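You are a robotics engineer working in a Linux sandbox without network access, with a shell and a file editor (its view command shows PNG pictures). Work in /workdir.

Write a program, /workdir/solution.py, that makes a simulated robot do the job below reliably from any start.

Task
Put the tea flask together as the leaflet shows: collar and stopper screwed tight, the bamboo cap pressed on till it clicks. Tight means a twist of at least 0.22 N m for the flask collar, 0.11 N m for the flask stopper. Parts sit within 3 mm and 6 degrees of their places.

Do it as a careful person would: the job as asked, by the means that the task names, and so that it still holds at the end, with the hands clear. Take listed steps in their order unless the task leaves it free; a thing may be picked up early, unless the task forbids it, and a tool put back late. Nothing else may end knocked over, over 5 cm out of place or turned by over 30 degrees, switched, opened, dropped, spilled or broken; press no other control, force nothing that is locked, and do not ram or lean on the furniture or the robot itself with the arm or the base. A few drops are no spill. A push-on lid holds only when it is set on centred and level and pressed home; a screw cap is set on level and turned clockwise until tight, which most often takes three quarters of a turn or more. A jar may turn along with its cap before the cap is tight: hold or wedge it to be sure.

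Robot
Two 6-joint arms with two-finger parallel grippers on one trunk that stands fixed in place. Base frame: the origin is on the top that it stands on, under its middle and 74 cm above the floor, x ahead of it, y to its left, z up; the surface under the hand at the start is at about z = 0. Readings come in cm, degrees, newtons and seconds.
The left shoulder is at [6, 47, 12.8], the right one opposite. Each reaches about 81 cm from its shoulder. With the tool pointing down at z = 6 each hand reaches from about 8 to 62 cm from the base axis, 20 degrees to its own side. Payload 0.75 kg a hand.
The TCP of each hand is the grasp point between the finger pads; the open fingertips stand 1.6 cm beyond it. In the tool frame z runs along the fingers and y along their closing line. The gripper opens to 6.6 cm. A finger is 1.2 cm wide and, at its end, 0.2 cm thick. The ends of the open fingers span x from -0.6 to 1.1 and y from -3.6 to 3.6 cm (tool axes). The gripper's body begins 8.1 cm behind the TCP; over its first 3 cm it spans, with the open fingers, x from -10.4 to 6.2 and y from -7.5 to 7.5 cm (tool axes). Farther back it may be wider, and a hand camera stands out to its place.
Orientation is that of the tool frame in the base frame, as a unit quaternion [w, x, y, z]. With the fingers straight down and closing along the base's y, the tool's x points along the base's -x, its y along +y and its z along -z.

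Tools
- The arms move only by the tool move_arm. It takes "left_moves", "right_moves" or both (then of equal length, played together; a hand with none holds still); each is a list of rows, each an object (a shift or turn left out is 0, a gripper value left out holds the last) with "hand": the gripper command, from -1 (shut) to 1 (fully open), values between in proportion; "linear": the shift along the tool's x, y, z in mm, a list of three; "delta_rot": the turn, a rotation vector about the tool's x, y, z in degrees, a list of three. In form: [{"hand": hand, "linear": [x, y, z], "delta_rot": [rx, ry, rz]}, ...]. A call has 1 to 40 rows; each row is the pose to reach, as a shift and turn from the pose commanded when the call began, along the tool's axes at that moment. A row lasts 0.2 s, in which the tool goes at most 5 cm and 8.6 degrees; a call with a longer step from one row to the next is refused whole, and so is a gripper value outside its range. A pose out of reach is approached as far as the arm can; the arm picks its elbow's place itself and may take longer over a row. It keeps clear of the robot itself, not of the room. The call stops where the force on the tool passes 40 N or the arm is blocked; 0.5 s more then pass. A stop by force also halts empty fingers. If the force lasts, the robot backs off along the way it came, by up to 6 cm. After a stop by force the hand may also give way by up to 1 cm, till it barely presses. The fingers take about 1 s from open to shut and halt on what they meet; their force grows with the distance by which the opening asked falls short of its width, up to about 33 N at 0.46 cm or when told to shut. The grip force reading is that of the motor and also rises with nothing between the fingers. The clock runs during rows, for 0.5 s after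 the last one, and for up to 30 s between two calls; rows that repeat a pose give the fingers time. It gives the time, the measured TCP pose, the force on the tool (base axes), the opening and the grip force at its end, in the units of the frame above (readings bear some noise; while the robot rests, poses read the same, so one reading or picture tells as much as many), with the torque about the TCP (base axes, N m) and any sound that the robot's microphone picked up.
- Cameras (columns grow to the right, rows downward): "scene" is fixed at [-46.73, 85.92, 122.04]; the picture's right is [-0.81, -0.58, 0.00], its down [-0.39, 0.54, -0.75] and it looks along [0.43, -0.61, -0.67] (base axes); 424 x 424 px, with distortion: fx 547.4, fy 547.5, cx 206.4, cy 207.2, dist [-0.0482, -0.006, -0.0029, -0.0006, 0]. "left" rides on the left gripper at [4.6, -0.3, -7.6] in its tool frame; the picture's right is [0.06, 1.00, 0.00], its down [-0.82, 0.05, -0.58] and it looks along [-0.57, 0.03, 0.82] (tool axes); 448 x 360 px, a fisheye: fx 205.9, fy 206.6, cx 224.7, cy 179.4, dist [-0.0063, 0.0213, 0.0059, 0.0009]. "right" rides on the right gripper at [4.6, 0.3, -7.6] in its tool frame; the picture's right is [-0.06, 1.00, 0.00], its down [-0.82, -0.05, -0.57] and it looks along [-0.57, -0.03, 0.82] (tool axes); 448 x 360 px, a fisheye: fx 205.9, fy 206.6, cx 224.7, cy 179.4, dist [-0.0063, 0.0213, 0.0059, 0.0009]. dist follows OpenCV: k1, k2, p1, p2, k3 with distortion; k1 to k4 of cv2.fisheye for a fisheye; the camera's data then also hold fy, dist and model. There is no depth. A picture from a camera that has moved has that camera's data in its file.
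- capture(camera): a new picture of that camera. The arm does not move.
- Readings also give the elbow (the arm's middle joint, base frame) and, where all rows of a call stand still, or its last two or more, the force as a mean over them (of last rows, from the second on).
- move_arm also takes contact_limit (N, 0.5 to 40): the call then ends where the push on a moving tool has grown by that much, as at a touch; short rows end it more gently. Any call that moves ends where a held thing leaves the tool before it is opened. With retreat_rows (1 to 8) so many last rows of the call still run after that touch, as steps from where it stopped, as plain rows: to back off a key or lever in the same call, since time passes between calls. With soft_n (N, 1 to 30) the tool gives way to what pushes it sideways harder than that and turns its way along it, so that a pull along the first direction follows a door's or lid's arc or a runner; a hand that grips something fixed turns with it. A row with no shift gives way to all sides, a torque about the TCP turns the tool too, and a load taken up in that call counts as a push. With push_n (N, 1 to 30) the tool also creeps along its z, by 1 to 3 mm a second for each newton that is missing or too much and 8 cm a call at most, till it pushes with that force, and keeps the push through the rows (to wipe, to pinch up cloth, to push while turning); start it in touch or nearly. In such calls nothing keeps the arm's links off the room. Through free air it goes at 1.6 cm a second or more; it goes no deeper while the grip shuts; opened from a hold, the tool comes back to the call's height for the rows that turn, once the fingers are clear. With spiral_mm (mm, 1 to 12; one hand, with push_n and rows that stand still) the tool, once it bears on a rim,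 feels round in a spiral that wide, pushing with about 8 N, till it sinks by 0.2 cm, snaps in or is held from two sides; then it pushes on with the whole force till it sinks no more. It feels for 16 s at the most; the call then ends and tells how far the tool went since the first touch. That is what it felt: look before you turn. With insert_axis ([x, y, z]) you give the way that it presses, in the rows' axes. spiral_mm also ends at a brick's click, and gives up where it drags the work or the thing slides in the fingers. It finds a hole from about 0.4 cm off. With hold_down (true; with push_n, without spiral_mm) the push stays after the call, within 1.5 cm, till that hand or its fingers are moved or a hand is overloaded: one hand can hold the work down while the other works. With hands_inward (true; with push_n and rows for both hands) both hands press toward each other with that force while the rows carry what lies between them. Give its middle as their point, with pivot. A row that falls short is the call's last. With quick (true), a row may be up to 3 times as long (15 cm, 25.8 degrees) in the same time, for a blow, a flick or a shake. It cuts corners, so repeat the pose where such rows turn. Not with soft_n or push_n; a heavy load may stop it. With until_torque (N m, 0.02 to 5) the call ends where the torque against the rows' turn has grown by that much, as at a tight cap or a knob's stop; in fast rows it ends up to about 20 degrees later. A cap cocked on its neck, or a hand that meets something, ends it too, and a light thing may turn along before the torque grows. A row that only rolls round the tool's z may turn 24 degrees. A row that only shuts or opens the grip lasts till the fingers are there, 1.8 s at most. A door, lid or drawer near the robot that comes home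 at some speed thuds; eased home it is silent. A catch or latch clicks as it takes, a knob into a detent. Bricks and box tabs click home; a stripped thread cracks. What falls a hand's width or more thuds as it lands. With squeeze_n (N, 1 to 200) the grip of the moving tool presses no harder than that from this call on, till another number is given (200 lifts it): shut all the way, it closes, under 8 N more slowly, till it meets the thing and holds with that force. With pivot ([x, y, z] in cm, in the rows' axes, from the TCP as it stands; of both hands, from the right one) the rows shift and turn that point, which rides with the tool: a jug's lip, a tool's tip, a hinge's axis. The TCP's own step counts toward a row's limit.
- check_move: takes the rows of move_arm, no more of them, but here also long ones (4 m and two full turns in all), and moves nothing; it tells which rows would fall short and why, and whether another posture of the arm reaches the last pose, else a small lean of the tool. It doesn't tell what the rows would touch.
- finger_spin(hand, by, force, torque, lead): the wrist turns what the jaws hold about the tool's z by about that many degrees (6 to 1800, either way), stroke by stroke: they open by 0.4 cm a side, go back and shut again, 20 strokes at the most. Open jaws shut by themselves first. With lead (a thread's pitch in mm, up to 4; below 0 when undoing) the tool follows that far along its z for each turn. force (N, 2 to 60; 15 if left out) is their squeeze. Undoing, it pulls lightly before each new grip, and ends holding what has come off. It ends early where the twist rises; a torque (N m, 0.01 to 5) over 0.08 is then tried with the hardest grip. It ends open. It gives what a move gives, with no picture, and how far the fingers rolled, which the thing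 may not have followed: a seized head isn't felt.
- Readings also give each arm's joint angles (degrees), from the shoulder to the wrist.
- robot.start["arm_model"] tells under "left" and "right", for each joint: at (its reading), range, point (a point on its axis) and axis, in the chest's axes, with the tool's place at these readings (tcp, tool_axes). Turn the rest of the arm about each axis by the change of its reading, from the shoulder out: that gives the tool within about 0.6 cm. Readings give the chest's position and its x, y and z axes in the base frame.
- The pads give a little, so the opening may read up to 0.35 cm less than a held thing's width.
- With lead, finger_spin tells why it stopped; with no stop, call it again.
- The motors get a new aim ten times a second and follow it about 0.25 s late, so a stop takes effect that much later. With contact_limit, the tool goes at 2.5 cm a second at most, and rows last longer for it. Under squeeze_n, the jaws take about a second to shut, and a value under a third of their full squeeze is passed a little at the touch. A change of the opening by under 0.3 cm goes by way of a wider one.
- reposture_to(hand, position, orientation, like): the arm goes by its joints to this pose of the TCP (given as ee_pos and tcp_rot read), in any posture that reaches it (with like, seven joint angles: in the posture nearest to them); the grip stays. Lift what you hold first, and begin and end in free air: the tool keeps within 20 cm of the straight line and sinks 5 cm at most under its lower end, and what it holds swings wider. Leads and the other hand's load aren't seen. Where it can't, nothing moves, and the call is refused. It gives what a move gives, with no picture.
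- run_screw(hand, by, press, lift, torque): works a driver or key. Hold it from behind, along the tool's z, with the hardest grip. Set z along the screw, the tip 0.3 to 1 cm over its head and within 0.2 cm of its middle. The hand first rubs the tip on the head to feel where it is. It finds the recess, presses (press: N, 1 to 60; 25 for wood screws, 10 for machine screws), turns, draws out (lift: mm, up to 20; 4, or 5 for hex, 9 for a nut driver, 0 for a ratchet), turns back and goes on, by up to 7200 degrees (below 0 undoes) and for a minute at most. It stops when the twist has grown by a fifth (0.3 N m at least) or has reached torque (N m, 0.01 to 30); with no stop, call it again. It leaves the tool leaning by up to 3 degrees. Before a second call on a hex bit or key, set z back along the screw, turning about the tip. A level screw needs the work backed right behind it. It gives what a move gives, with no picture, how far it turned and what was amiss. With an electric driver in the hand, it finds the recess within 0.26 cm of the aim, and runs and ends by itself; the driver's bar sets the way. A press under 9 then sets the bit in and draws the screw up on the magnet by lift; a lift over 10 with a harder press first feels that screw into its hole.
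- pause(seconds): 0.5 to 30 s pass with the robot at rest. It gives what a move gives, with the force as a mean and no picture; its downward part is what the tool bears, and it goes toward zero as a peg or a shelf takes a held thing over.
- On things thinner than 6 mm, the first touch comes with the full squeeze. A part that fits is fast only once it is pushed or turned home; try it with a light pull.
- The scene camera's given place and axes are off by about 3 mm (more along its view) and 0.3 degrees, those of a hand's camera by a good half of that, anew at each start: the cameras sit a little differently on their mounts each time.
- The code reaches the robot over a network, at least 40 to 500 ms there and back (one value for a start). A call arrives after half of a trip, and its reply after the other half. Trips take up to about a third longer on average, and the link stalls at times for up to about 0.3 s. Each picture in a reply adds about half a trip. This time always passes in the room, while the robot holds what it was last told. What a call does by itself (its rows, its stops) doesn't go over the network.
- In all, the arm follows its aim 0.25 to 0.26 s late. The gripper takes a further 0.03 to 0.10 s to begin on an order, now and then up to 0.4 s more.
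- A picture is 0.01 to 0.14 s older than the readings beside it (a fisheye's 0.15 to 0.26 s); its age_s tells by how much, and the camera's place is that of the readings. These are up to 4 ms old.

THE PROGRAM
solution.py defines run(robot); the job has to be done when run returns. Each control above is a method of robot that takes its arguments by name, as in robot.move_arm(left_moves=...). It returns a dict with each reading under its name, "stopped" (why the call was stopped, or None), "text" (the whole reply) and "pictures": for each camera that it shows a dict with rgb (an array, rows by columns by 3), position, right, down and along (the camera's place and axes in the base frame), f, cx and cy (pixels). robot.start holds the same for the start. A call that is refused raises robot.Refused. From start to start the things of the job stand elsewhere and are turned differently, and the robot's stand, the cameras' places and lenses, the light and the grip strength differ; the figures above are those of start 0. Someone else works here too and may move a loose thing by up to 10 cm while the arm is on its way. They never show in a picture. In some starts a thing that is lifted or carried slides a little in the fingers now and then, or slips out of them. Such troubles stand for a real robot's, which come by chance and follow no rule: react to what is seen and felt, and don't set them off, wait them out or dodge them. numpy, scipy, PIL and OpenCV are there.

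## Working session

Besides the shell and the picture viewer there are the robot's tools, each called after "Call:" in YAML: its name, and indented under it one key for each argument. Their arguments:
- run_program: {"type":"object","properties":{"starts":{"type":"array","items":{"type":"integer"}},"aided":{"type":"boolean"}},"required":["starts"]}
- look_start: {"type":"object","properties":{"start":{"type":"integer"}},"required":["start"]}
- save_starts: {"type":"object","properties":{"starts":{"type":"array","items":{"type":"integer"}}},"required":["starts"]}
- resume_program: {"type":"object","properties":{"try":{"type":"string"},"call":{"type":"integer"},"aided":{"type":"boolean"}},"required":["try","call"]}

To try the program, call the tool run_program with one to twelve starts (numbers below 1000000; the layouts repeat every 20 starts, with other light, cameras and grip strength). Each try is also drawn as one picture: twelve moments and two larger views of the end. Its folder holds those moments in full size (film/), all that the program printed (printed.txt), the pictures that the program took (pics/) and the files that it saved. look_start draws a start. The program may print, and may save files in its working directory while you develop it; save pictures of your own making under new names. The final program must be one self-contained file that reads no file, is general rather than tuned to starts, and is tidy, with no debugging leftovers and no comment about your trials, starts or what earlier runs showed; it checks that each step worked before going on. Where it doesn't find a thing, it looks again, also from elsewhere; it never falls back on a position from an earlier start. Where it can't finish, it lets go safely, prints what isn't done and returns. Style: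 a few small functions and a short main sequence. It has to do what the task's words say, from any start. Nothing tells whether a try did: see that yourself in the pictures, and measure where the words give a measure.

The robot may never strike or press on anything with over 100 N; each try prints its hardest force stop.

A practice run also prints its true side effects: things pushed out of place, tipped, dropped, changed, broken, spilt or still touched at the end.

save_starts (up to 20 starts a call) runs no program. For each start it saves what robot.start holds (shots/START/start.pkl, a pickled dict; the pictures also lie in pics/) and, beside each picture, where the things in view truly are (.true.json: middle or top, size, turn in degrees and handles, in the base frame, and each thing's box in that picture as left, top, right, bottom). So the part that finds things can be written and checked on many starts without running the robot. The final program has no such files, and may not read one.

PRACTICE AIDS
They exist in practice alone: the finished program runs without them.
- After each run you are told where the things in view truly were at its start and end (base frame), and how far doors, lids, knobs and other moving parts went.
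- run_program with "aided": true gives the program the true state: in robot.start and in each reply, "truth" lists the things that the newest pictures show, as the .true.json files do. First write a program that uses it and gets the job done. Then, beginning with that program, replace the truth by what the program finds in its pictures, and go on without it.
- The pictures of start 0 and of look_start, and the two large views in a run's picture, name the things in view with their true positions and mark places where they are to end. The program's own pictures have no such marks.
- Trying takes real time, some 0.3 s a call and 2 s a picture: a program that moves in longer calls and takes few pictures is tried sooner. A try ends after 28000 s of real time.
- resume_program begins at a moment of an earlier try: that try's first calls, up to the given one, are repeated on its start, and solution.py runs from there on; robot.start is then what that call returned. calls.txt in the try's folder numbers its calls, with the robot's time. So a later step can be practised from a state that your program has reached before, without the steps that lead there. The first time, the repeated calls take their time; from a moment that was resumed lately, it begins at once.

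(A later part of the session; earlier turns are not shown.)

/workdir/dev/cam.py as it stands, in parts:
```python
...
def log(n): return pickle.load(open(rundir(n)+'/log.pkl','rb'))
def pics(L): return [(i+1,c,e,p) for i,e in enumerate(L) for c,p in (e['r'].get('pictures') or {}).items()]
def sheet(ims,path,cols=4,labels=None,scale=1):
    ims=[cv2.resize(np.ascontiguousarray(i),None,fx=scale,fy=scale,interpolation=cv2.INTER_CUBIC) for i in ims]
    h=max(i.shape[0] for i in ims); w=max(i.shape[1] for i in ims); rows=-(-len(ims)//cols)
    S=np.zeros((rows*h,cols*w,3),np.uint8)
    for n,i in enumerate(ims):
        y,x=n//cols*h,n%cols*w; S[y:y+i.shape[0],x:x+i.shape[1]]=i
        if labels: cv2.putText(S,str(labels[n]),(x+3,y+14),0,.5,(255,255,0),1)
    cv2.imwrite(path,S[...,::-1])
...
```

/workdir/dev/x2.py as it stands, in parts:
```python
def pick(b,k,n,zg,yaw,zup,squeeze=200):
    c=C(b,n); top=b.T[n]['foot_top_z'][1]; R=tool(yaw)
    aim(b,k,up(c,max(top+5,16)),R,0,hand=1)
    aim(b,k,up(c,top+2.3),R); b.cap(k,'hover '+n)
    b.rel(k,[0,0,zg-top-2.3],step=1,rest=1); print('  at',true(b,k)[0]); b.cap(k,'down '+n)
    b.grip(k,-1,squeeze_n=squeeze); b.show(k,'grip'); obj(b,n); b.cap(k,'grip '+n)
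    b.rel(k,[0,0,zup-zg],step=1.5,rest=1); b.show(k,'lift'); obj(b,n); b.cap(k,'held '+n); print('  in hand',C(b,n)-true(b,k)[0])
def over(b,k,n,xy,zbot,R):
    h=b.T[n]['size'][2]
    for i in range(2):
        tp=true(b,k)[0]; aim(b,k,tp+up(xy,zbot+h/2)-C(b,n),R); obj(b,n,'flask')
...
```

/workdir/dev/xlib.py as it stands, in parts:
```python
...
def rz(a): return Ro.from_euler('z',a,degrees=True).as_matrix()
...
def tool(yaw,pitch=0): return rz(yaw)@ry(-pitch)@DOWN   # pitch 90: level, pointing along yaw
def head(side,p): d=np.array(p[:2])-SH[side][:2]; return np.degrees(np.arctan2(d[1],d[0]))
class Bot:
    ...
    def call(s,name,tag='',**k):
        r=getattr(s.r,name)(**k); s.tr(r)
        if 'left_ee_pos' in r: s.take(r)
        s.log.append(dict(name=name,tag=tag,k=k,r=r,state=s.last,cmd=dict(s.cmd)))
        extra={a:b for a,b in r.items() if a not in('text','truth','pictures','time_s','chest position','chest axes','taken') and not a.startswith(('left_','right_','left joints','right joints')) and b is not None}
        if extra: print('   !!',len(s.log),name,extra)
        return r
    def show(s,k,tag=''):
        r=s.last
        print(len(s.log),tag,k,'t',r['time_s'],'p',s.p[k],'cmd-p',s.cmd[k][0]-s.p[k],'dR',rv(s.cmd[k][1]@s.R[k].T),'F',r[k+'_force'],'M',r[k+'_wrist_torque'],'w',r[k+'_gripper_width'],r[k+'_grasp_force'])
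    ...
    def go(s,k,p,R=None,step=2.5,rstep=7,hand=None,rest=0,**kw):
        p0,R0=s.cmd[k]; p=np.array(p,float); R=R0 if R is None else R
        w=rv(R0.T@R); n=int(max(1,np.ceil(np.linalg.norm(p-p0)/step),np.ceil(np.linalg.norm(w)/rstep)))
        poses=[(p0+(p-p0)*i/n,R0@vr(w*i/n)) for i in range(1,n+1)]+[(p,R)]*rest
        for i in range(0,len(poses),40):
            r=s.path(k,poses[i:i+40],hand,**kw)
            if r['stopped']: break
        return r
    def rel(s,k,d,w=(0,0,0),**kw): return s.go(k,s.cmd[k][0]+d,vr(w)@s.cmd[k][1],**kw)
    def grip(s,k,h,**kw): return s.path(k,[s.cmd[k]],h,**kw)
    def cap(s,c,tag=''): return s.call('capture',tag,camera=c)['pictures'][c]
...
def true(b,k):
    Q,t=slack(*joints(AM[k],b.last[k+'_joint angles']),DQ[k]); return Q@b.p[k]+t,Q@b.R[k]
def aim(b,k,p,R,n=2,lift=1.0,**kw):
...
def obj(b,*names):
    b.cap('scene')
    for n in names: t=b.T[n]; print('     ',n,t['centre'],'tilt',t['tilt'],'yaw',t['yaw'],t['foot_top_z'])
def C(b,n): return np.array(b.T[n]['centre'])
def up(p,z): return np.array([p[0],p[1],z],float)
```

Call:
run_program:
  starts: [3]
  aided: true

```text
start 3: the program ran to its end; ended at 157 s after 144 calls; force stops 0; side effects: none; picture: runs/005_start3/film.png
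truly, at the start (base frame, cm): glass flask middle [28.4, -5.4, 6.0], turned 42.0 degrees; grip sleeve middle [36.8, 26.7, 2.8], turned -46.0 degrees; leaf basket middle [29.2, -26.5, 2.7], turned -71.0 degrees; flask collar middle [20.6, 11.2, 1.5], turned -91.0 degrees; flask stopper middle [38.0, -3.6, 1.2], turned 161.0 degrees; bamboo flask cap middle [24.0, 20.7, 1.7], turned -14.0 degrees; tea flask leaflet middle [52.1, -6.8, 13.3], turned -89.0 degrees
truly, at the end (base frame, cm): glass flask middle [26.9, -3.2, 6.0], turned 31.0 degrees; grip sleeve middle [26.9, -3.3, 3.8], turned -80.0 degrees; leaf basket middle [26.8, -3.2, 9.5], turned -48.0 degrees; flask collar middle [20.6, 11.2, 1.5], turned -91.0 degrees; flask stopper middle [38.0, -3.6, 1.2], turned 161.0 degrees; bamboo flask cap middle [24.0, 20.7, 1.7], turned -14.0 degrees; dark wedge middle [31.2, 46.0, 1.9], turned -100.0 degrees; tea flask leaflet middle [52.1, -6.8, 13.3], turned -89.0 degrees; press block middle [23.0, 52.0, 3.1], turned -96.0 degrees; long mould wall middle [40.0, 50.5, 3.6], turned -93.0 degrees; short mould wall middle [32.0, 55.0, 1.8], turned -10.0 degrees
.8, 2.7] tilt 0 yaw -69.0 [0.0, 5.3]
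109 lift right t 123.5 p [ 29.31 -26.49  18.93] cmd-p [0.14 0.12 0.74] dR [-0.   -0.75 -0.31] F [0.7, 0.9, -6.6] M [0.14, -0.28, -0.02] w 3.91 21.3
      basket [29.2, -27.1, 16.7] tilt 1 yaw -68.0 [14.0, 19.5]
  in hand [ 0.31 -0.12 -2.18]
114 aim right [26.39 -3.18 17.68] err [ 0.08  0.09 -0.25] [-0.22  0.19  0.01] calls 3
      basket [26.8, -3.2, 15.4] tilt 2 yaw -43.0 [12.6, 18.2]
      flask [26.7, -3.3, 6.0] tilt 0 yaw 29.0 [0.0, 12.0]
118 aim right [26.37 -3.19 17.53] err [ 0.16 -0.07  0.05] [0.17 0.02 0.06] calls 3
      basket [26.8, -3.4, 15.5] tilt 3 yaw -43.0 [12.7, 18.3]
      flask [26.7, -3.3, 6.0] tilt 0 yaw 29.0 [0.0, 12.0]
121  right t 138.2 p [26.3  -2.45 16.78] cmd-p [ 0.03 -0.14  0.55] dR [ 0.56 -0.38 -0.24] F [4.6, 11.9, 2.5] M [-0.3, 0.07, 0.0] w 3.84 19.6
      basket [26.8, -3.4, 14.7] tilt 3 yaw -43.0 [11.9, 17.5]
      flask [26.7, -3.3, 6.0] tilt 0 yaw 29.0 [0.0, 12.0]
124  right t 140.6 p [26.26 -2.49 15.76] cmd-p [ 0.07 -0.1   0.57] dR [ 0.46 -0.44 -0.24] F [4.8, 13.1, 3.1] M [-0.28, 0.05, -0.01] w 3.84 19.6
      basket [26.7, -3.4, 13.7] tilt 3 yaw -43.0 [10.9, 16.5]
      flask [26.7, -3.3, 6.0] tilt 0 yaw 29.0 [0.0, 12.0]
127  right t 143.0 p [26.26 -2.42 15.11] cmd-p [ 0.07 -0.17  0.22] dR [ 0.05 -0.43 -0.41] F [4.5, 11.0, 2.6] M [-0.29, 0.07, -0.02] w 3.84 19.5
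      basket [26.8, -3.3, 13.0] tilt 3 yaw -43.0 [10.2, 15.8]
      flask [26.7, -3.3, 6.0] tilt 0 yaw 29.0 [0.0, 12.0]
130  right t 145.5 p [26.24 -2.5  14.12] cmd-p [ 0.09 -0.09  0.21] dR [-0.01 -0.34 -0.41] F [4.4, 11.7, 1.8] M [-0.24, 0.11, -0.03] w 3.84 20.4
      basket [26.7, -3.4, 12.0] tilt 3 yaw -43.0 [9.2, 14.8]
      flask [26.7, -3.3, 6.0] tilt 0 yaw 29.0 [0.0, 12.0]
133  right t 147.9 p [26.29 -2.43 13.67] cmd-p [ 0.04 -0.16 -0.34] dR [-0.4  -0.18 -0.17] F [4.0, 10.5, 8.1] M [-0.4, 0.14, -0.06] w 3.84 20.1
      basket [26.8, -3.3, 11.6] tilt 3 yaw -44.0 [8.7, 14.4]
      flask [26.8, -3.2, 6.0] tilt 0 yaw 29.0 [0.0, 12.0]
136  right t 150.3 p [26.38 -2.3  13.75] cmd-p [-0.05 -0.29 -1.42] dR [-1.6   0.4  -0.03] F [2.0, 5.0, 16.4] M [-0.54, 0.21, -0.04] w 3.84 20.0
      basket [26.9, -3.2, 11.6] tilt 4 yaw -44.0 [8.8, 14.5]
      flask [26.8, -3.1, 6.1] tilt 1 yaw 29.0 [0.0, 12.1]
      basket [26.8, -3.2, 9.5] tilt 0 yaw -48.0 [6.8, 12.2]
      flask [26.9, -3.2, 6.0] tilt 0 yaw 31.0 [0.0, 12.0]
      basket [26.8, -3.2, 9.5] tilt 0 yaw -48.0 [6.8, 12.2]
      flask [26.9, -3.2, 6.0] tilt 0 yaw 31.0 [0.0, 12.0]
```

```bash
cd /workdir; cat runs/005*/printed.txt | sed -e 's/ dR \[[^]]*\]//' -e 's/ M \[[^]]*\]//' -e 's/  */ /g' | cut -c1-150
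```

```text
3 aim right [28.4 -5.4 17. ] err [ 0.29 -0.49 -0.49] [-1.31 0.12 -0.28] calls 1
6 aim right [28.4 -5.4 14.3] err [ 0.02 0.03 -0.31] [-0.5 0.51 0.13] calls 3
 at [28.4 -5.42 10.5 ]
10 grip right t 16.9 p [28.24 -4.65 10.39] cmd-p [0.08 0.07 0.13] F [-2.4, -4.4, 2.3] w 5.13 21.8
 flask [28.4, -5.4, 6.0] tilt 0 yaw 42.0 [0.0, 12.0]
13 lift right t 18.7 p [28.13 -4.98 11.57] cmd-p [0.19 0.4 1.45] F [-0.2, 0.6, -5.5] w 5.13 22.1
 flask [28.2, -5.9, 7.2] tilt 2 yaw 42.0 [1.1, 13.3]
 in hand [-0.09 0.01 -4.36]
 !! 16 move_arm {'stopped': 'stopped in row 4 (right hand): the held thing left the tool; the commanded pose is now the measured one', 'stopped in row
18 aim right [25.09 -0.01 11.36] err [-0.15 0.07 -0.42] [0.12 0.33 0.35] calls 3
 flask [26.7, -3.4, 6.0] tilt 0 yaw 28.0 [0.0, 12.0]
 flask [26.7, -3.4, 6.0] tilt 0 yaw 28.0 [0.0, 12.0]
22 aim right [23.24 3.46 11.94] err [ 0.14 -0.21 -0.63] [-0.5 0.18 -0.02] calls 3
 flask [26.7, -3.4, 6.0] tilt 0 yaw 28.0 [0.0, 12.0]
 flask [26.7, -3.4, 6.0] tilt 0 yaw 28.0 [0.0, 12.0]
24 right t 32.4 p [22.97 4.17 11.02] cmd-p [-0.03 -0.04 -0.08] F [2.5, 10.3, 3.7] w 0.01 11.8
25 right t 33.8 p [22.96 4.17 10.64] cmd-p [-0.02 -0.04 -0.2 ] F [1.9, 8.6, 3.2] w 0.01 11.6
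26 right t 35.3 p [23. 4.26 10.27] cmd-p [-0.06 -0.13 -0.33] F [2.8, 6.9, 3.6] w 0.01 11.5
 flask [26.7, -3.4, 6.0] tilt 0 yaw 28.0 [0.0, 12.0]
 flask [26.7, -3.4, 6.0] tilt 0 yaw 28.0 [0.0, 12.0]
32 aim left [36.8 26.7 16. ] err [-0.52 0.09 -0.63] [ 0.92 1.5 -1.14] calls 1
35 aim left [36.8 26.7 7.9] err [ 0.06 0.03 -0.09] [ 0.01 -0.06 -0.24] calls 3
 at [36.91 26.65 4.48]
39 grip left t 53.2 p [36.65 26.56 4.88] cmd-p [-0.14 -0.38 -0.23] F [2.0, -1.5, 5.5] w 5.75 22.1
 sleeve [36.8, 26.7, 2.8] tilt 0 yaw -46.0 [0.0, 5.6]
42 lift left t 56.9 p [36.54 26.56 19.16] cmd-p [-0.03 -0.38 0.89] F [0.2, 0.1, -6.9] w 5.75 22.3
 sleeve [36.8, 26.8, 17.1] tilt 1 yaw -44.0 [14.2, 20.0]
 in hand [-0.17 0.02 -1.7 ]
47 aim left [26.87 -3.42 17.3 ] err [-0.16 -0.07 -0.35] [ 0.18 0.29 -0.28] calls 3
 sleeve [27.0, -3.4, 15.5] tilt 1 yaw -80.0 [12.6, 18.3]
 flask [26.7, -3.4, 6.0] tilt 0 yaw 28.0 [0.0, 12.0]
51 aim left [26.41 -3.49 17.06] err [0.23 0.01 0.16] [0.09 0.19 0.26] calls 3
 sleeve [26.9, -3.5, 15.7] tilt 1 yaw -80.0 [12.9, 18.6]
 flask [26.7, -3.4, 6.0] tilt 0 yaw 28.0 [0.0, 12.0]
54 left t 72.5 p [26.63 -3.46 17.14] cmd-p [-0.24 -0.25 1.43] F [6.8, -15.7, 2.7] w 5.75 21.7
 sleeve [26.9, -3.5, 14.9] tilt 0 yaw -80.0 [12.0, 17.7]
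 flask [26.7, -3.4, 6.0] tilt 0 yaw 28.0 [0.0, 12.0]
57 left t 74.8 p [26.63 -3.49 15.98] cmd-p [-0.24 -0.22 1.59] F [11.0, -25.5, 6.3] w 5.75 21.5
 sleeve [26.9, -3.5, 13.7] tilt 1 yaw -80.0 [10.9, 16.5]
 flask [26.7, -3.4, 6.0] tilt 0 yaw 28.0 [0.0, 12.0]
60 left t 77.3 p [26.53 -3.46 14.94] cmd-p [-0.14 -0.25 1.63] F [10.3, -24.1, 4.4] w 5.75 21.9
 sleeve [26.8, -3.4, 12.7] tilt 0 yaw -80.0 [9.9, 15.5]
 flask [26.7, -3.4, 6.0] tilt 0 yaw 28.0 [0.0, 12.0]
63 left t 79.8 p [26.49 -3.38 13.88] cmd-p [-0.1 -0.33 1.69] F [10.3, -23.6, 3.5] w 5.75 22.3
 sleeve [26.8, -3.4, 11.6] tilt 1 yaw -81.0 [8.8, 14.5]
 flask [26.7, -3.4, 6.0] tilt 0 yaw 28.0 [0.0, 12.0]
66 left t 82.2 p [26.46 -3.32 13.07] cmd-p [-0.07 -0.39 1.5 ] F [8.8, -20.7, 3.5] w 5.75 21.7
 sleeve [26.8, -3.3, 10.8] tilt 0 yaw -81.0 [8.0, 13.6]
 flask [26.7, -3.4, 6.0] tilt 0 yaw 28.0 [0.0, 12.0]
69 left t 84.7 p [26.45 -3.31 11.94] cmd-p [-0.06 -0.4 1.63] F [9.9, -21.8, 3.2] w 5.75 21.6
 sleeve [26.7, -3.3, 9.7] tilt 0 yaw -81.0 [6.8, 12.5]
 flask [26.7, -3.3, 6.0] tilt 0 yaw 28.0 [0.0, 12.0]
72 left t 87.2 p [26.41 -3.26 11.2 ] cmd-p [-0.02 -0.45 1.37] F [7.3, -14.7, 1.6] w 5.75 22.2
 sleeve [26.7, -3.2, 8.9] tilt 0 yaw -81.0 [6.1, 11.8]
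 flask [26.7, -3.3, 6.0] tilt 0 yaw 29.0 [0.0, 12.0]
75 left t 89.7 p [26.41 -3.27 10.26] cmd-p [-0.02 -0.44 1.31] F [8.0, -18.7, 2.0] w 5.75 22.0
 sleeve [26.7, -3.2, 8.0] tilt 0 yaw -81.0 [5.2, 10.8]
 flask [26.7, -3.3, 6.0] tilt 0 yaw 29.0 [0.0, 12.0]
78 left t 92.1 p [26.39 -3.18 9.13] cmd-p [ 0. -0.53 1.44] F [7.9, -18.8, 1.4] w 5.75 22.0
 sleeve [26.7, -3.1, 6.9] tilt 0 yaw -81.0 [4.1, 9.7]
 flask [26.7, -3.2, 6.0] tilt 0 yaw 29.0 [0.0, 12.0]
81 left t 94.6 p [26.39 -3.15 8.3 ] cmd-p [ 0. -0.56 1.27] F [7.2, -15.9, 1.6] w 5.75 21.6
 sleeve [26.7, -3.1, 6.0] tilt 0 yaw -81.0 [3.2, 8.8]
 flask [26.7, -3.2, 6.0] tilt 0 yaw 29.0 [0.0, 12.0]
84 left t 97.0 p [26.42 -3.23 7.91] cmd-p [-0.03 -0.48 0.66] F [4.1, -11.7, 2.5] w 5.75 21.7
 sleeve [26.7, -3.2, 5.6] tilt 1 yaw -81.0 [2.8, 8.5]
 flask [26.7, -3.2, 6.0] tilt 0 yaw 29.0 [0.0, 12.0]
87 left t 99.4 p [26.43 -3.24 7.16] cmd-p [-0.04 -0.47 0.41] F [3.1, -7.1, 2.7] w 5.75 21.9
 sleeve [26.7, -3.2, 4.9] tilt 1 yaw -81.0 [2.1, 7.8]
 flask [26.7, -3.2, 6.0] tilt 0 yaw 29.0 [0.0, 12.0]
90 left t 101.8 p [26.45 -3.31 6.59] cmd-p [-0.06 -0.4 -0.02] F [0.1, -2.3, 3.9] w 5.75 21.8
 sleeve [26.8, -3.3, 4.3] tilt 1 yaw -82.0 [1.4, 7.2]
 flask [26.7, -3.3, 6.0] tilt 0 yaw 29.0 [0.0, 12.0]
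 sleeve [26.8, -3.3, 3.8] tilt 0 yaw -82.0 [1.0, 6.6]
 flask [26.7, -3.3, 6.0] tilt 0 yaw 29.0 [0.0, 12.0]
 sleeve [26.8, -3.3, 3.8] tilt 0 yaw -82.0 [1.0, 6.6]
 flask [26.7, -3.3, 6.0] tilt 0 yaw 29.0 [0.0, 12.0]
99 aim right [ 29.2 -26.5 16. ] err [0.12 0.13 0.47] [ 1.78 -0.14 -0.57] calls 1
102 aim right [ 29.2 -26.5 7.7] err [-0.07 -0.15 -0.05] [-0.38 0.32 -0.02] calls 3
 at [ 29.18 -26.64 4.95]
106 grip right t 119.8 p [ 29.5 -26.07 4.89] cmd-p [-0.05 -0.3 -0.32] F [1.3, 1.4, 7.1] w 3.91 21.3
 basket [29.5, -26.8, 2.7] tilt 0 yaw -69.0 [0.0, 5.3]
109 lift right t 123.5 p [ 29.31 -26.49 18.93] cmd-p [0.14 0.12 0.74] F [0.7, 0.9, -6.6] w 3.91 21.3
 basket [29.2, -27.1, 16.7] tilt 1 yaw -68.0 [14.0, 19.5]
 in hand [ 0.31 -0.12 -2.18]
114 aim right [26.39 -3.18 17.68] err [ 0.08 0.09 -0.25] [-0.22 0.19 0.01] calls 3
 basket [26.8, -3.2, 15.4] tilt 2 yaw -43.0 [12.6, 18.2]
 flask [26.7, -3.3, 6.0] tilt 0 yaw 29.0 [0.0, 12.0]
118 aim right [26.37 -3.19 17.53] err [ 0.16 -0.07 0.05] [0.17 0.02 0.06] calls 3
 basket [26.8, -3.4, 15.5] tilt 3 yaw -43.0 [12.7, 18.3]
 flask [26.7, -3.3, 6.0] tilt 0 yaw 29.0 [0.0, 12.0]
121 right t 138.2 p [26.3 -2.45 16.78] cmd-p [ 0.03 -0.14 0.55] F [4.6, 11.9, 2.5] w 3.84 19.6
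 basket [26.8, -3.4, 14.7] tilt 3 yaw -43.0 [11.9, 17.5]
 flask [26.7, -3.3, 6.0] tilt 0 yaw 29.0 [0.0, 12.0]
124 right t 140.6 p [26.26 -2.49 15.76] cmd-p [ 0.07 -0.1 0.57] F [4.8, 13.1, 3.1] w 3.84 19.6
 basket [26.7, -3.4, 13.7] tilt 3 yaw -43.0 [10.9, 16.5]
 flask [26.7, -3.3, 6.0] tilt 0 yaw 29.0 [0.0, 12.0]
127 right t 143.0 p [26.26 -2.42 15.11] cmd-p [ 0.07 -0.17 0.22] F [4.5, 11.0, 2.6] w 3.84 19.5
 basket [26.8, -3.3, 13.0] tilt 3 yaw -43.0 [10.2, 15.8]
 flask [26.7, -3.3, 6.0] tilt 0 yaw 29.0 [0.0, 12.0]
130 right t 145.5 p [26.24 -2.5 14.12] cmd-p [ 0.09 -0.09 0.21] F [4.4, 11.7, 1.8] w 3.84 20.4
 basket [26.7, -3.4, 12.0] tilt 3 yaw -43.0 [9.2, 14.8]
 flask [26.7, -3.3, 6.0] tilt 0 yaw 29.0 [0.0, 12.0]
133 right t 147.9 p [26.29 -2.43 13.67] cmd-p [ 0.04 -0.16 -0.34] F [4.0, 10.5, 8.1] w 3.84 20.1
 basket [26.8, -3.3, 11.6] tilt 3 yaw -44.0 [8.7, 14.4]
 flask [26.8, -3.2, 6.0] tilt 0 yaw 29.0 [0.0, 12.0]
136 right t 150.3 p [26.38 -2.3 13.75] cmd-p [-0.05 -0.29 -1.42] F [2.0, 5.0, 16.4] w 3.84 20.0
 basket [26.9, -3.2, 11.6] tilt 4 yaw -44.0 [8.8, 14.5]
 flask [26.8, -3.1, 6.1] tilt 1 yaw 29.0 [0.0, 12.1]
 basket [26.8, -3.2, 9.5] tilt 0 yaw -48.0 [6.8, 12.2]
 flask [26.9, -3.2, 6.0] tilt 0 yaw 31.0 [0.0, 12.0]
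 basket [26.8, -3.2, 9.5] tilt 0 yaw -48.0 [6.8, 12.2]
 flask [26.9, -3.2, 6.0] tilt 0 yaw 31.0 [0.0, 12.0]
```

```bash
cd /workdir/dev; python3 -c "
from cam import *
L=log(5)
print(L[15]['r']['text'][:330]); print(L[15]['k'])
P=[p for p in pics(L) if p[1]!='scene']
print([(p[0],p[2]['tag']) for p in P])
P=[p for p in P if p[0] in (7,9,12,15,38,41,44,53,59,74,92,97,105,108,120,143)]
sheet([p[3]['rgb'][:270] for p in P],'/tmp/a.png',4,[(p[0],p[2]['tag']) for p in P])
"
```

```text
time_s: 21.4
left_ee_pos: [25.06, 30.36, 24.07]
left_tcp_rot: [-0.005, 0.359, 0.933, 0.002]
left_force: [0.7, -0.5, 0.8]
left_wrist_torque: [0.13, 0.05, -0.02]
left_gripper_width: 6.61
left_grasp_force: 0.0
left_joint angles: [41.1, -19.6, 0.0, 107.7, 0.0, 92.6, -1.0]
left_elbow: [2.61, 49.8, 43.18]
right_ee_pos: [24.73, 0.7, 12
{'right_moves': [{'linear': [-22.0251831797996, 1.518873372234463, 0.7644145311215554], 'delta_rot': [-0.2111522828165028, 0.262262779122295, -0.10888318537318466]}, {'linear': [-44.050366359599195, 3.0377467444689277, 1.5288290622431107], 'delta_rot': [-0.42230456563300506, 0.52452555824459, -0.21776637074637145]}, {'linear': [-66.07554953939879, 4.556620116703393, 2.293243593364666], 'delta_rot': [-0.6334568484495074, 0.7867883373668852, -0.3266495561195562]}, {'linear': [-66.07554953939879, 4.556620116703393, 2.293243593364666], 'delta_rot': [-0.6334568484495078, 0.7867883373668849, -0.3266495561195566]}]}
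[(7, 'hover flask'), (9, 'down flask'), (12, 'grip flask'), (15, 'held flask'), (36, 'hover sleeve'), (38, 'down sleeve'), (41, 'grip sleeve'), (44, 'held sleeve'), (53, 'over'), (56, 'ins'), (59, 'ins'), (62, 'ins'), (65, 'ins'), (68, 'ins'), (71, 'ins'), (74, 'ins'), (77, 'ins'), (80, 'ins'), (83, 'ins'), (86, 'ins'), (89, 'ins'), (92, 'ins'), (97, 'after'), (103, 'hover basket'), (105, 'down basket'), (108, 'grip basket'), (111, 'held basket'), (120, 'over'), (123, 'ins'), (126, 'ins'), (129, 'ins'), (132, 'ins'), (135, 'ins'), (138, 'ins'), (143, 'after')]
```

View /tmp/a.png

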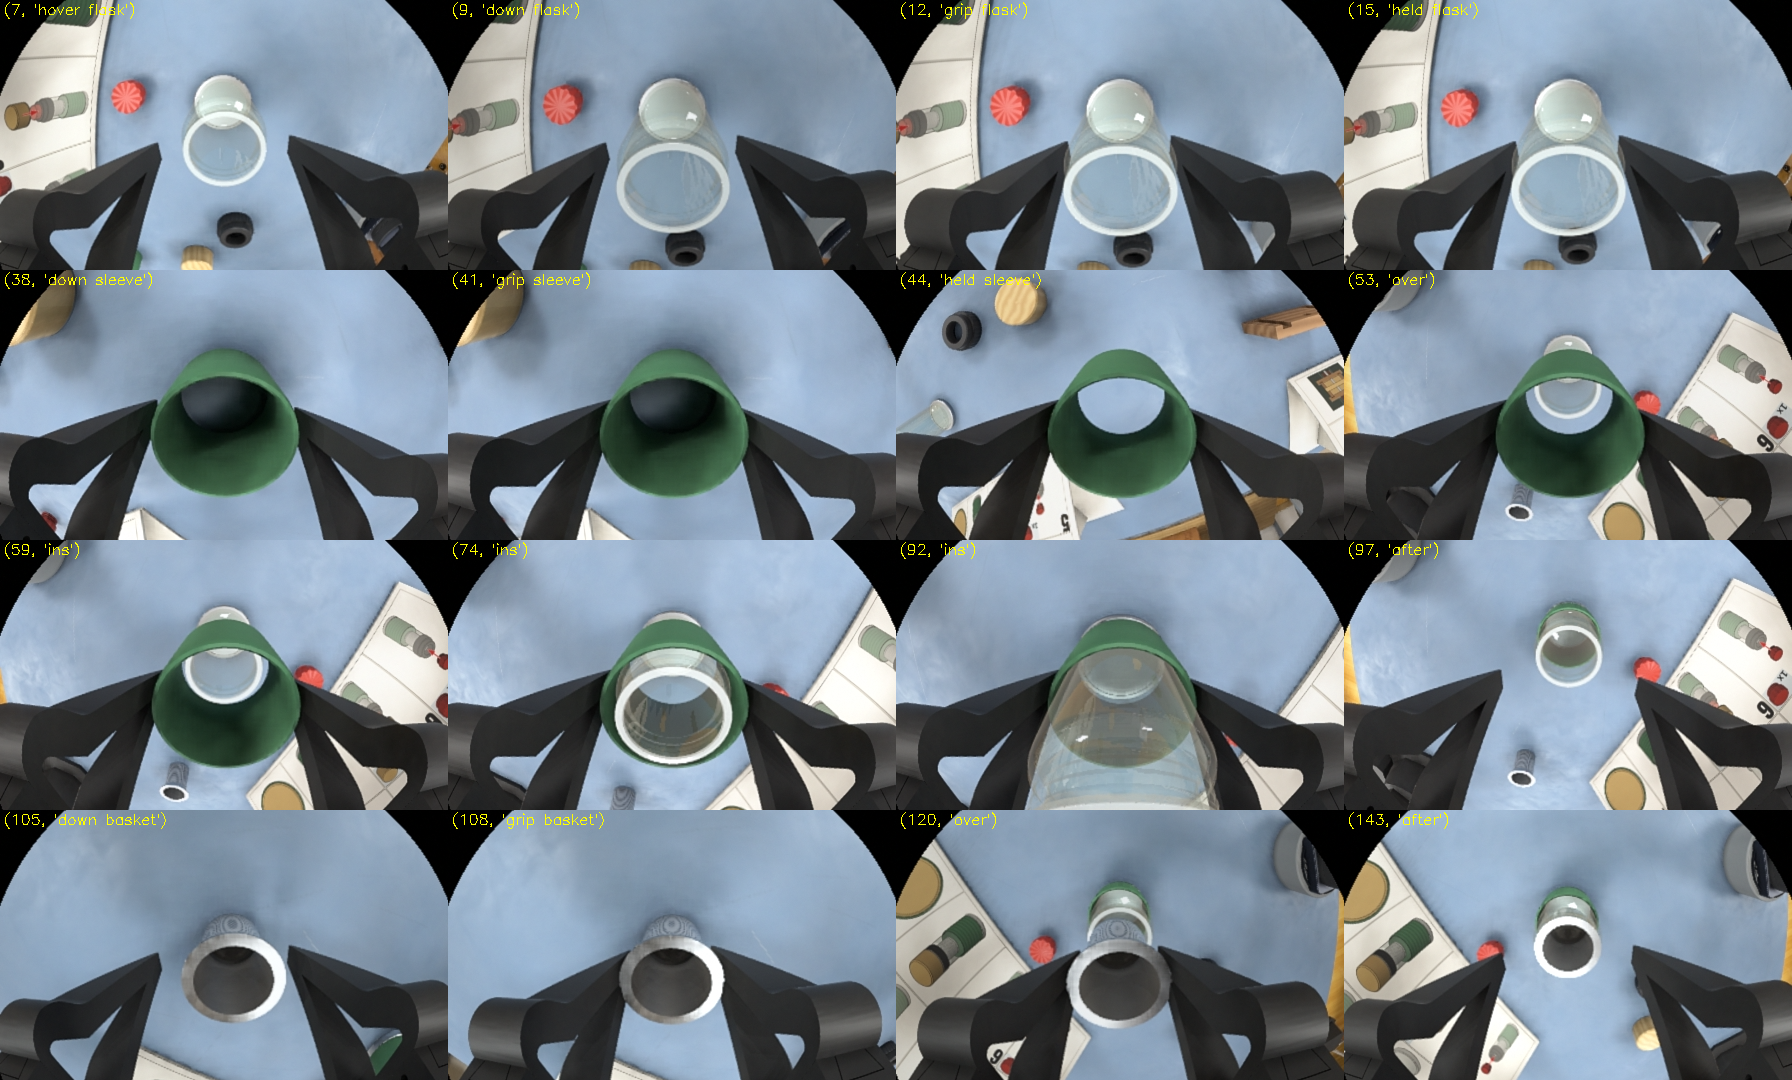

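```bash
cd /workdir/dev; sed -n '1,/^def main/p' x2.py | head -n -1 > xpick.py; cat > x3.py <<'E'
def hold(b,k,S,z=8.8):
    y=head(k,S); u=rz(y)[:,0]; R=tool(y,90)
    b.go(k,up(S-8*u,22),tool(y)); b.go(k,up(S-8*u,22),R)
    aim(b,k,up(S-7*u,z),R); b.cap(k,'prehold'); print(b.last[k+'_joint angles'])
    b.rel(k,3*u,step=1,rest=1); aim(b,k,up(S-4*u,z),R); b.cap(k,'prehold')
    b.rel(k,4*u,step=1,rest=1); print(true(b,k)[0]); b.cap(k,'prehold'); obj(b,'flask')
    b.grip(k,-1); b.show(k,'hold'); obj(b,'flask'); b.cap(k,'hold')
def main(b):
    b.cap('scene'); b.cap('left'); S=C(b,'flask'); hold(b,'right',S)
    k='left'
    pick(b,k,'collar',2.1,head(k,C(b,'collar')),16)
    S=C(b,'flask'); yaw=head(k,S)
    over(b,k,'collar',S,13.0,tool(yaw)); b.cap(k,'over'); b.cap('right','over')
    for i in range(7):
        r=b.rel(k,[0,0,-.6],step=.2,rest=2); b.show(k); obj(b,'collar','flask'); b.cap(k,'ins'); b.cap('right','ins')
        if b.last[k+'_force'][2]>14: break
E
cat xlib.py am3.py xpick.py x3.py > ../solution.py
```

```text
(no output)
```

Call:
resume_program:
  try: "runs/005_start3"
  call: 144
  aided: true

```text
start 3: the program ran to its end; ended at 225 s after 70 calls; force stops 0; side effects: flask body is still touched; flask collar is still touched; picture: runs/006_start3/film.png
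truly, at the start (base frame, cm): glass flask middle [28.4, -5.4, 6.0], turned 42.0 degrees; grip sleeve middle [36.8, 26.7, 2.8], turned -46.0 degrees; leaf basket middle [29.2, -26.5, 2.7], turned -71.0 degrees; flask collar middle [20.6, 11.2, 1.5], turned -91.0 degrees; flask stopper middle [38.0, -3.6, 1.2], turned 161.0 degrees; bamboo flask cap middle [24.0, 20.7, 1.7], turned -14.0 degrees; tea flask leaflet middle [52.1, -6.8, 13.3], turned -89.0 degrees
truly, at the end (base frame, cm): glass flask middle [27.2, -3.3, 6.0], turned 31.0 degrees; grip sleeve middle [27.2, -3.4, 3.8], turned -79.0 degrees; leaf basket middle [27.1, -3.4, 9.5], turned -47.0 degrees; flask collar middle [27.2, -3.3, 12.9], turned -97.0 degrees; flask stopper middle [38.0, -3.6, 1.2], turned 161.0 degrees; bamboo flask cap middle [24.0, 20.7, 1.7], turned -14.0 degrees; tea flask leaflet middle [52.1, -6.8, 13.3], turned -89.0 degrees
t 0 yaw -91.0 [0.0, 2.9]
30 lift left t 194.7 p [20.02 11.54 15.46] cmd-p [-0.06 -0.36  1.04] dR [-1.11 -0.28  0.19] F [0.3, -1.0, -6.0] M [-0.27, -0.01, 0.0] w 5.32 20.7
      collar [20.6, 11.6, 14.0] tilt 1 yaw -96.0 [12.4, 15.5]
  in hand [ 0.16  0.11 -1.06]
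35 aim left [26.94 -3.41 15.51] err [-0.   -0.06 -0.93] [0.8  0.52 0.06] calls 3
      collar [27.3, -3.5, 13.8] tilt 1 yaw -96.0 [12.2, 15.3]
      flask [27.1, -3.3, 6.0] tilt 0 yaw 31.0 [0.0, 12.0]
39 aim left [26.74 -3.28 15.23] err [-0.    0.    0.02] [-0.37 -0.23 -0.29] calls 3
      collar [27.0, -3.3, 14.4] tilt 0 yaw -97.0 [13.0, 15.9]
      flask [27.1, -3.3, 6.0] tilt 0 yaw 31.0 [0.0, 12.0]
43  left t 209.2 p [26.73 -3.34 15.64] cmd-p [-0.26 -0.01  1.21] dR [-1.16 -0.14  0.12] F [10.5, -20.9, 4.2] M [0.26, 0.05, -0.01] w 5.32 20.3
      collar [27.1, -3.4, 14.0] tilt 1 yaw -97.0 [12.6, 15.5]
      flask [27.1, -3.3, 6.0] tilt 0 yaw 31.0 [0.0, 12.0]
47  left t 212.0 p [26.65 -3.32 14.99] cmd-p [-0.18 -0.03  1.26] dR [-1.17 -0.15 -0.04] F [10.0, -22.1, 5.2] M [0.25, 0.13, -0.02] w 5.32 20.6
      collar [27.0, -3.4, 13.4] tilt 0 yaw -97.0 [11.9, 14.9]
      flask [27.1, -3.3, 6.0] tilt 0 yaw 31.0 [0.0, 12.0]
51  left t 214.4 p [26.72 -3.23 14.66] cmd-p [-0.25 -0.12  0.99] dR [-1.11 -0.06 -0.3 ] F [8.9, -18.6, 3.5] M [0.29, 0.15, -0.03] w 5.32 20.5
      collar [27.1, -3.3, 13.1] tilt 1 yaw -97.0 [11.6, 14.6]
      flask [27.1, -3.3, 6.0] tilt 0 yaw 31.0 [0.0, 12.0]
55  left t 216.9 p [26.73 -3.24 14.45] cmd-p [-0.26 -0.11  0.6 ] dR [-0.79  0.01 -0.31] F [7.3, -14.1, 5.3] M [0.31, 0.16, 0.02] w 5.32 20.2
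      collar [27.1, -3.3, 12.9] tilt 0 yaw -97.0 [11.4, 14.3]
      flask [27.1, -3.3, 6.0] tilt 0 yaw 31.0 [0.0, 12.0]
59  left t 219.6 p [26.73 -3.22 14.44] cmd-p [-0.26 -0.13  0.01] dR [ 0.02  0.43 -0.44] F [7.4, -16.1, 9.7] M [0.28, 0.07, 0.03] w 5.33 20.7
      collar [27.1, -3.3, 12.9] tilt 0 yaw -97.0 [11.4, 14.3]
      flask [27.1, -3.3, 6.0] tilt 0 yaw 31.0 [0.0, 12.0]
63  left t 222.1 p [26.74 -3.22 14.43] cmd-p [-0.27 -0.13 -0.58] dR [ 0.4   0.6  -0.36] F [5.0, -11.6, 13.6] M [0.4, 0.09, 0.03] w 5.33 20.1
      collar [27.1, -3.3, 12.8] tilt 0 yaw -97.0 [11.4, 14.3]
      flask [27.1, -3.3, 6.0] tilt 0 yaw 31.0 [0.0, 12.0]
67  left t 224.6 p [26.82 -3.24 14.42] cmd-p [-0.35 -0.11 -1.17] dR [ 1.    0.89 -0.48] F [4.3, -8.0, 17.7] M [0.38, 0.05, 0.06] w 5.33 20.5
      collar [27.2, -3.3, 12.9] tilt 0 yaw -97.0 [11.4, 14.3]
      flask [27.2, -3.3, 6.0] tilt 0 yaw 31.0 [0.0, 12.0]
```

```bash
cd /workdir/dev; head -24 ../runs/006*/printed.txt | sed -e 's/ dR \[[^]]*\]//' -e 's/ M \[[^]]*\]//' -e 's/  */ /g' | cut -c1-150; head -3 ../runs/006*/calls.txt; tail -2 ../runs/006*/calls.txt; python3 -c "
from cam import *
L=log(6)
P=pics(L)
P=[p for p in P if p[2]['tag'] in('prehold','hold','over','hover collar','held collar')]+P[-3:]+[P[-15],P[-14]]
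sheet([p[3]['rgb'][:360] for p in P],'/tmp/a.png',5,[(p[0],p[2]['tag']) for p in P],scale=.85)
"
```

```text
7 aim right [23.89 -9.52 8.8 ] err [0.03 0.06 0.22] [0.38 0. 0.13] calls 3
[65.8, 21.5, 0.0, 149.0, -2.5, -82.9, -0.2]
12 aim right [25.18 -6.81 8.8 ] err [0.12 0.07 0.25] [ 0.5 0.09 -0.24] calls 3
[27.1 -3.32 8.98]
 flask [26.9, -3.2, 6.0] tilt 0 yaw 31.0 [0.0, 12.0]
17 hold right t 179.2 p [25.19 -2.52 9.69] cmd-p [ 0.46 0.31 -0.23] F [-2.3, -5.6, 2.3] w 4.92 22.4
 flask [27.1, -3.4, 6.0] tilt 0 yaw 31.0 [0.0, 12.0]
20 aim left [20.6 11.2 16. ] err [-0.29 0.23 -0.21] [-0.27 -0.99 -0.75] calls 1
23 aim left [20.6 11.2 5.2] err [-0.12 0.01 -0.05] [ 0.04 0.09 -0.03] calls 3
 at [20.44 11.12 2.45]
27 grip left t 191.3 p [20.27 11.21 2.87] cmd-p [-0.31 -0.03 -0.27] F [1.3, -1.3, 6.1] w 5.38 22.0
 collar [20.7, 11.2, 1.5] tilt 0 yaw -91.0 [0.0, 2.9]
30 lift left t 194.7 p [20.02 11.54 15.46] cmd-p [-0.06 -0.36 1.04] F [0.3, -1.0, -6.0] w 5.32 20.7
 collar [20.6, 11.6, 14.0] tilt 1 yaw -96.0 [12.4, 15.5]
 in hand [ 0.16 0.11 -1.06]
35 aim left [26.94 -3.41 15.51] err [-0. -0.06 -0.93] [0.8 0.52 0.06] calls 3
 collar [27.3, -3.5, 13.8] tilt 1 yaw -96.0 [12.2, 15.3]
 flask [27.1, -3.3, 6.0] tilt 0 yaw 31.0 [0.0, 12.0]
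39 aim left [26.74 -3.28 15.23] err [-0. 0. 0.02] [-0.37 -0.23 -0.29] calls 3
 collar [27.0, -3.3, 14.4] tilt 0 yaw -97.0 [13.0, 15.9]
 flask [27.1, -3.3, 6.0] tilt 0 yaw 31.0 [0.0, 12.0]
43 left t 209.2 p [26.73 -3.34 15.64] cmd-p [-0.26 -0.01 1.21] F [10.5, -20.9, 4.2] w 5.32 20.3
 collar [27.1, -3.4, 14.0] tilt 1 yaw -97.0 [12.6, 15.5]
 flask [27.1, -3.3, 6.0] tilt 0 yaw 31.0 [0.0, 12.0]
1 2.8 s move_arm
2 5.1 s move_arm
3 7.8 s move_arm
213 225.0 s capture
214 225.3 s capture
```

View /tmp/a.png

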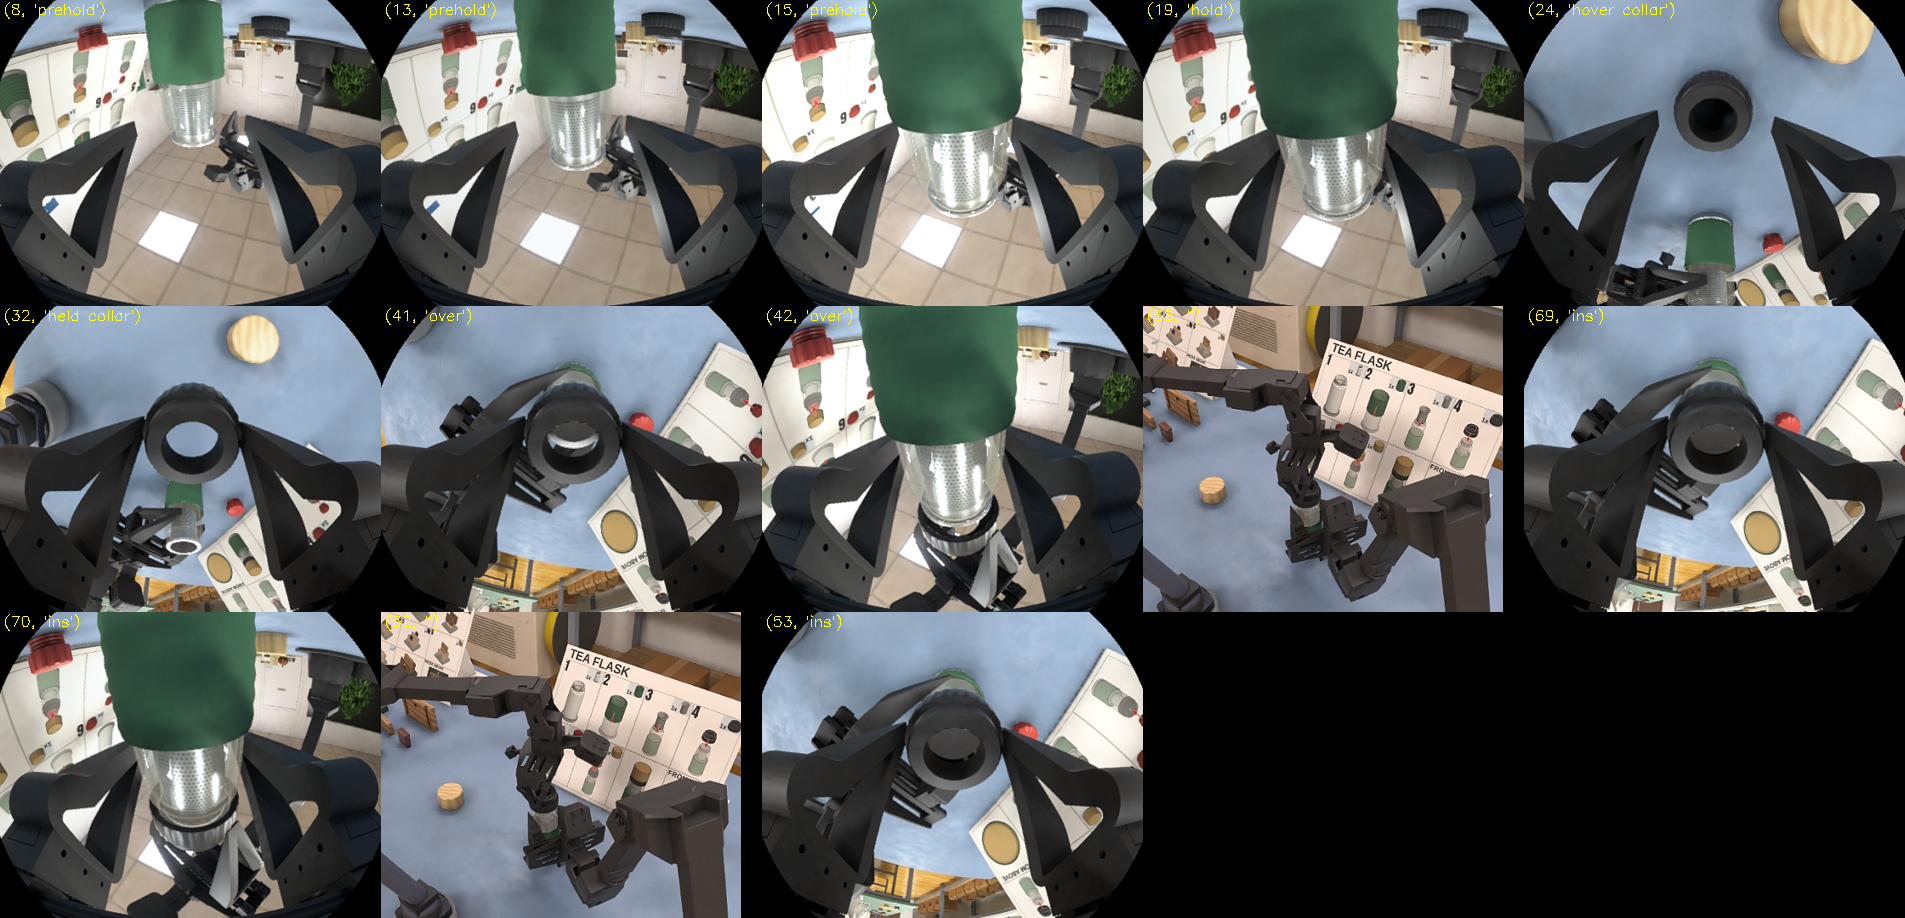

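```bash
cd /workdir/dev; cat > x4.py <<'E'
def main(b):
    k='left'; b.cap('scene'); print(b.last[k+'_joint angles'])
    b.rel(k,[0,0,.5],rest=2); b.show(k)
    for i in range(3):
        r=b.call('finger_spin',hand=k,by=360,force=30,torque=0.33,lead=3); print(r['text'][-420:]); b.cmd[k]=(b.p[k].copy(),b.R[k].copy()); b.show(k); print(b.last[k+'_joint angles']); obj(b,'collar','flask','basket'); b.cap(k); b.cap('right')
E
cat xlib.py am3.py xpick.py x4.py > ../solution.py
```

```text
(no output)
```

Call:
resume_program:
  try: "runs/006_start3"
  call: 214
  aided: true

```text
start 3: the program ran to its end; ended at 262 s after 14 calls; force stops 0; side effects: flask body is still touched; picture: runs/007_start3/film.png
truly, at the start (base frame, cm): glass flask middle [28.4, -5.4, 6.0], turned 42.0 degrees; grip sleeve middle [36.8, 26.7, 2.8], turned -46.0 degrees; leaf basket middle [29.2, -26.5, 2.7], turned -71.0 degrees; flask collar middle [20.6, 11.2, 1.5], turned -91.0 degrees; flask stopper middle [38.0, -3.6, 1.2], turned 161.0 degrees; bamboo flask cap middle [24.0, 20.7, 1.7], turned -14.0 degrees; tea flask leaflet middle [52.1, -6.8, 13.3], turned -89.0 degrees
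truly, at the end (base frame, cm): glass flask middle [27.2, -3.3, 6.0], turned 31.0 degrees; grip sleeve middle [27.2, -3.4, 3.8], turned -79.0 degrees; leaf basket middle [27.1, -3.3, 9.5], turned -47.0 degrees; flask collar middle [27.2, -3.3, 12.7], turned 120.0 degrees; flask stopper middle [38.0, -3.6, 1.2], turned 161.0 degrees; bamboo flask cap middle [24.0, 20.7, 1.7], turned -14.0 degrees; tea flask leaflet middle [52.1, -6.8, 13.3], turned -89.0 degrees
 0.04]
right_gripper_width: 4.87
right_grasp_force: 21.7
right_joint angles: [65.7, 26.3, 0.0, 134.2, -2.2, -73.1, -0.7]
right_elbow: [13.57, -29.94, 36.96]
chest position: [-0.01, -0.02, 12.8]
chest axes: [[1.0, 0.0, 0.0], [0.0, 1.0, 0.0], [0.0, 0.0, 1.0]]
stopped: the force on the tool changed by as much as was asked; the commanded pose is now the measured one
fingers rolled: 150.0
strokes: 2
3  left t 254.9 p [26.73 -3.04 19.52] cmd-p [0. 0. 0.] dR [0. 0. 0.] F [-5.8, 14.2, -6.7] M [-0.26, -0.1, 0.01] w 6.63 0.0
[66.0, 41.2, 0.0, 33.4, 4.1, 102.4, -175.2]
      collar [27.2, -3.3, 12.7] tilt 0 yaw 120.0 [11.3, 14.2]
      flask [27.2, -3.3, 6.0] tilt 0 yaw 31.0 [0.0, 12.0]
      basket [27.1, -3.3, 9.5] tilt 0 yaw -47.0 [6.8, 12.2]
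   !! 7 finger_spin {'stopped': 'the jaws are shut, and hold nothing', 'fingers rolled': 0.0, 'strokes': 0}
0.5, 0.3, -0.5]
right_mean force: [0.51, 0.2, -0.66]
right_wrist_torque: [-0.01, -0.01, 0.04]
right_gripper_width: 4.87
right_grasp_force: 21.3
right_joint angles: [65.7, 26.3, 0.0, 134.2, -2.2, -73.1, -0.8]
right_elbow: [13.57, -29.94, 36.96]
chest position: [-0.01, -0.02, 12.8]
chest axes: [[1.0, 0.0, 0.0], [0.0, 1.0, 0.0], [0.0, 0.0, 1.0]]
fingers rolled: 0.0
strokes: 0
stopped: the jaws are shut, and hold nothing
7  left t 258.5 p [26.73 -3.06 19.58] cmd-p [0. 0. 0.] dR [0. 0. 0.] F [-2.9, 6.4, -4.4] M [-0.09, -0.11, 0.02] w 0.0 17.6
[66.0, 41.2, 0.0, 33.3, 4.1, 102.5, -175.2]
      collar [27.2, -3.3, 12.7] tilt 0 yaw 120.0 [11.3, 14.2]
      flask [27.2, -3.3, 6.0] tilt 0 yaw 31.0 [0.0, 12.0]
      basket [27.1, -3.3, 9.5] tilt 0 yaw -47.0 [6.8, 12.2]
   !! 11 finger_spin {'stopped': 'the jaws are shut, and hold nothing', 'fingers rolled': 0.0, 'strokes': 0}
 [0.4, 0.6, 0.6]
right_mean force: [0.31, 0.14, -0.25]
right_wrist_torque: [0.0, -0.06, 0.07]
right_gripper_width: 4.87
right_grasp_force: 21.0
right_joint angles: [65.7, 26.3, 0.0, 134.2, -2.2, -73.1, -0.8]
right_elbow: [13.57, -29.94, 36.96]
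chest position: [-0.01, -0.02, 12.8]
chest axes: [[1.0, 0.0, 0.0], [0.0, 1.0, 0.0], [0.0, 0.0, 1.0]]
fingers rolled: 0.0
strokes: 0
stopped: the jaws are shut, and hold nothing
11  left t 261.5 p [26.72 -3.07 19.61] cmd-p [0. 0. 0.] dR [0. 0. 0.] F [-2.7, 5.0, -3.6] M [-0.08, -0.09, -0.03] w 0.0 17.0
[66.0, 41.2, 0.0, 33.3, 4.1, 102.5, -175.2]
      collar [27.2, -3.3, 12.7] tilt 0 yaw 120.0 [11.3, 14.2]
      flask [27.2, -3.3, 6.0] tilt 0 yaw 31.0 [0.0, 12.0]
      basket [27.1, -3.3, 9.5] tilt 0 yaw -47.0 [6.8, 12.2]
```

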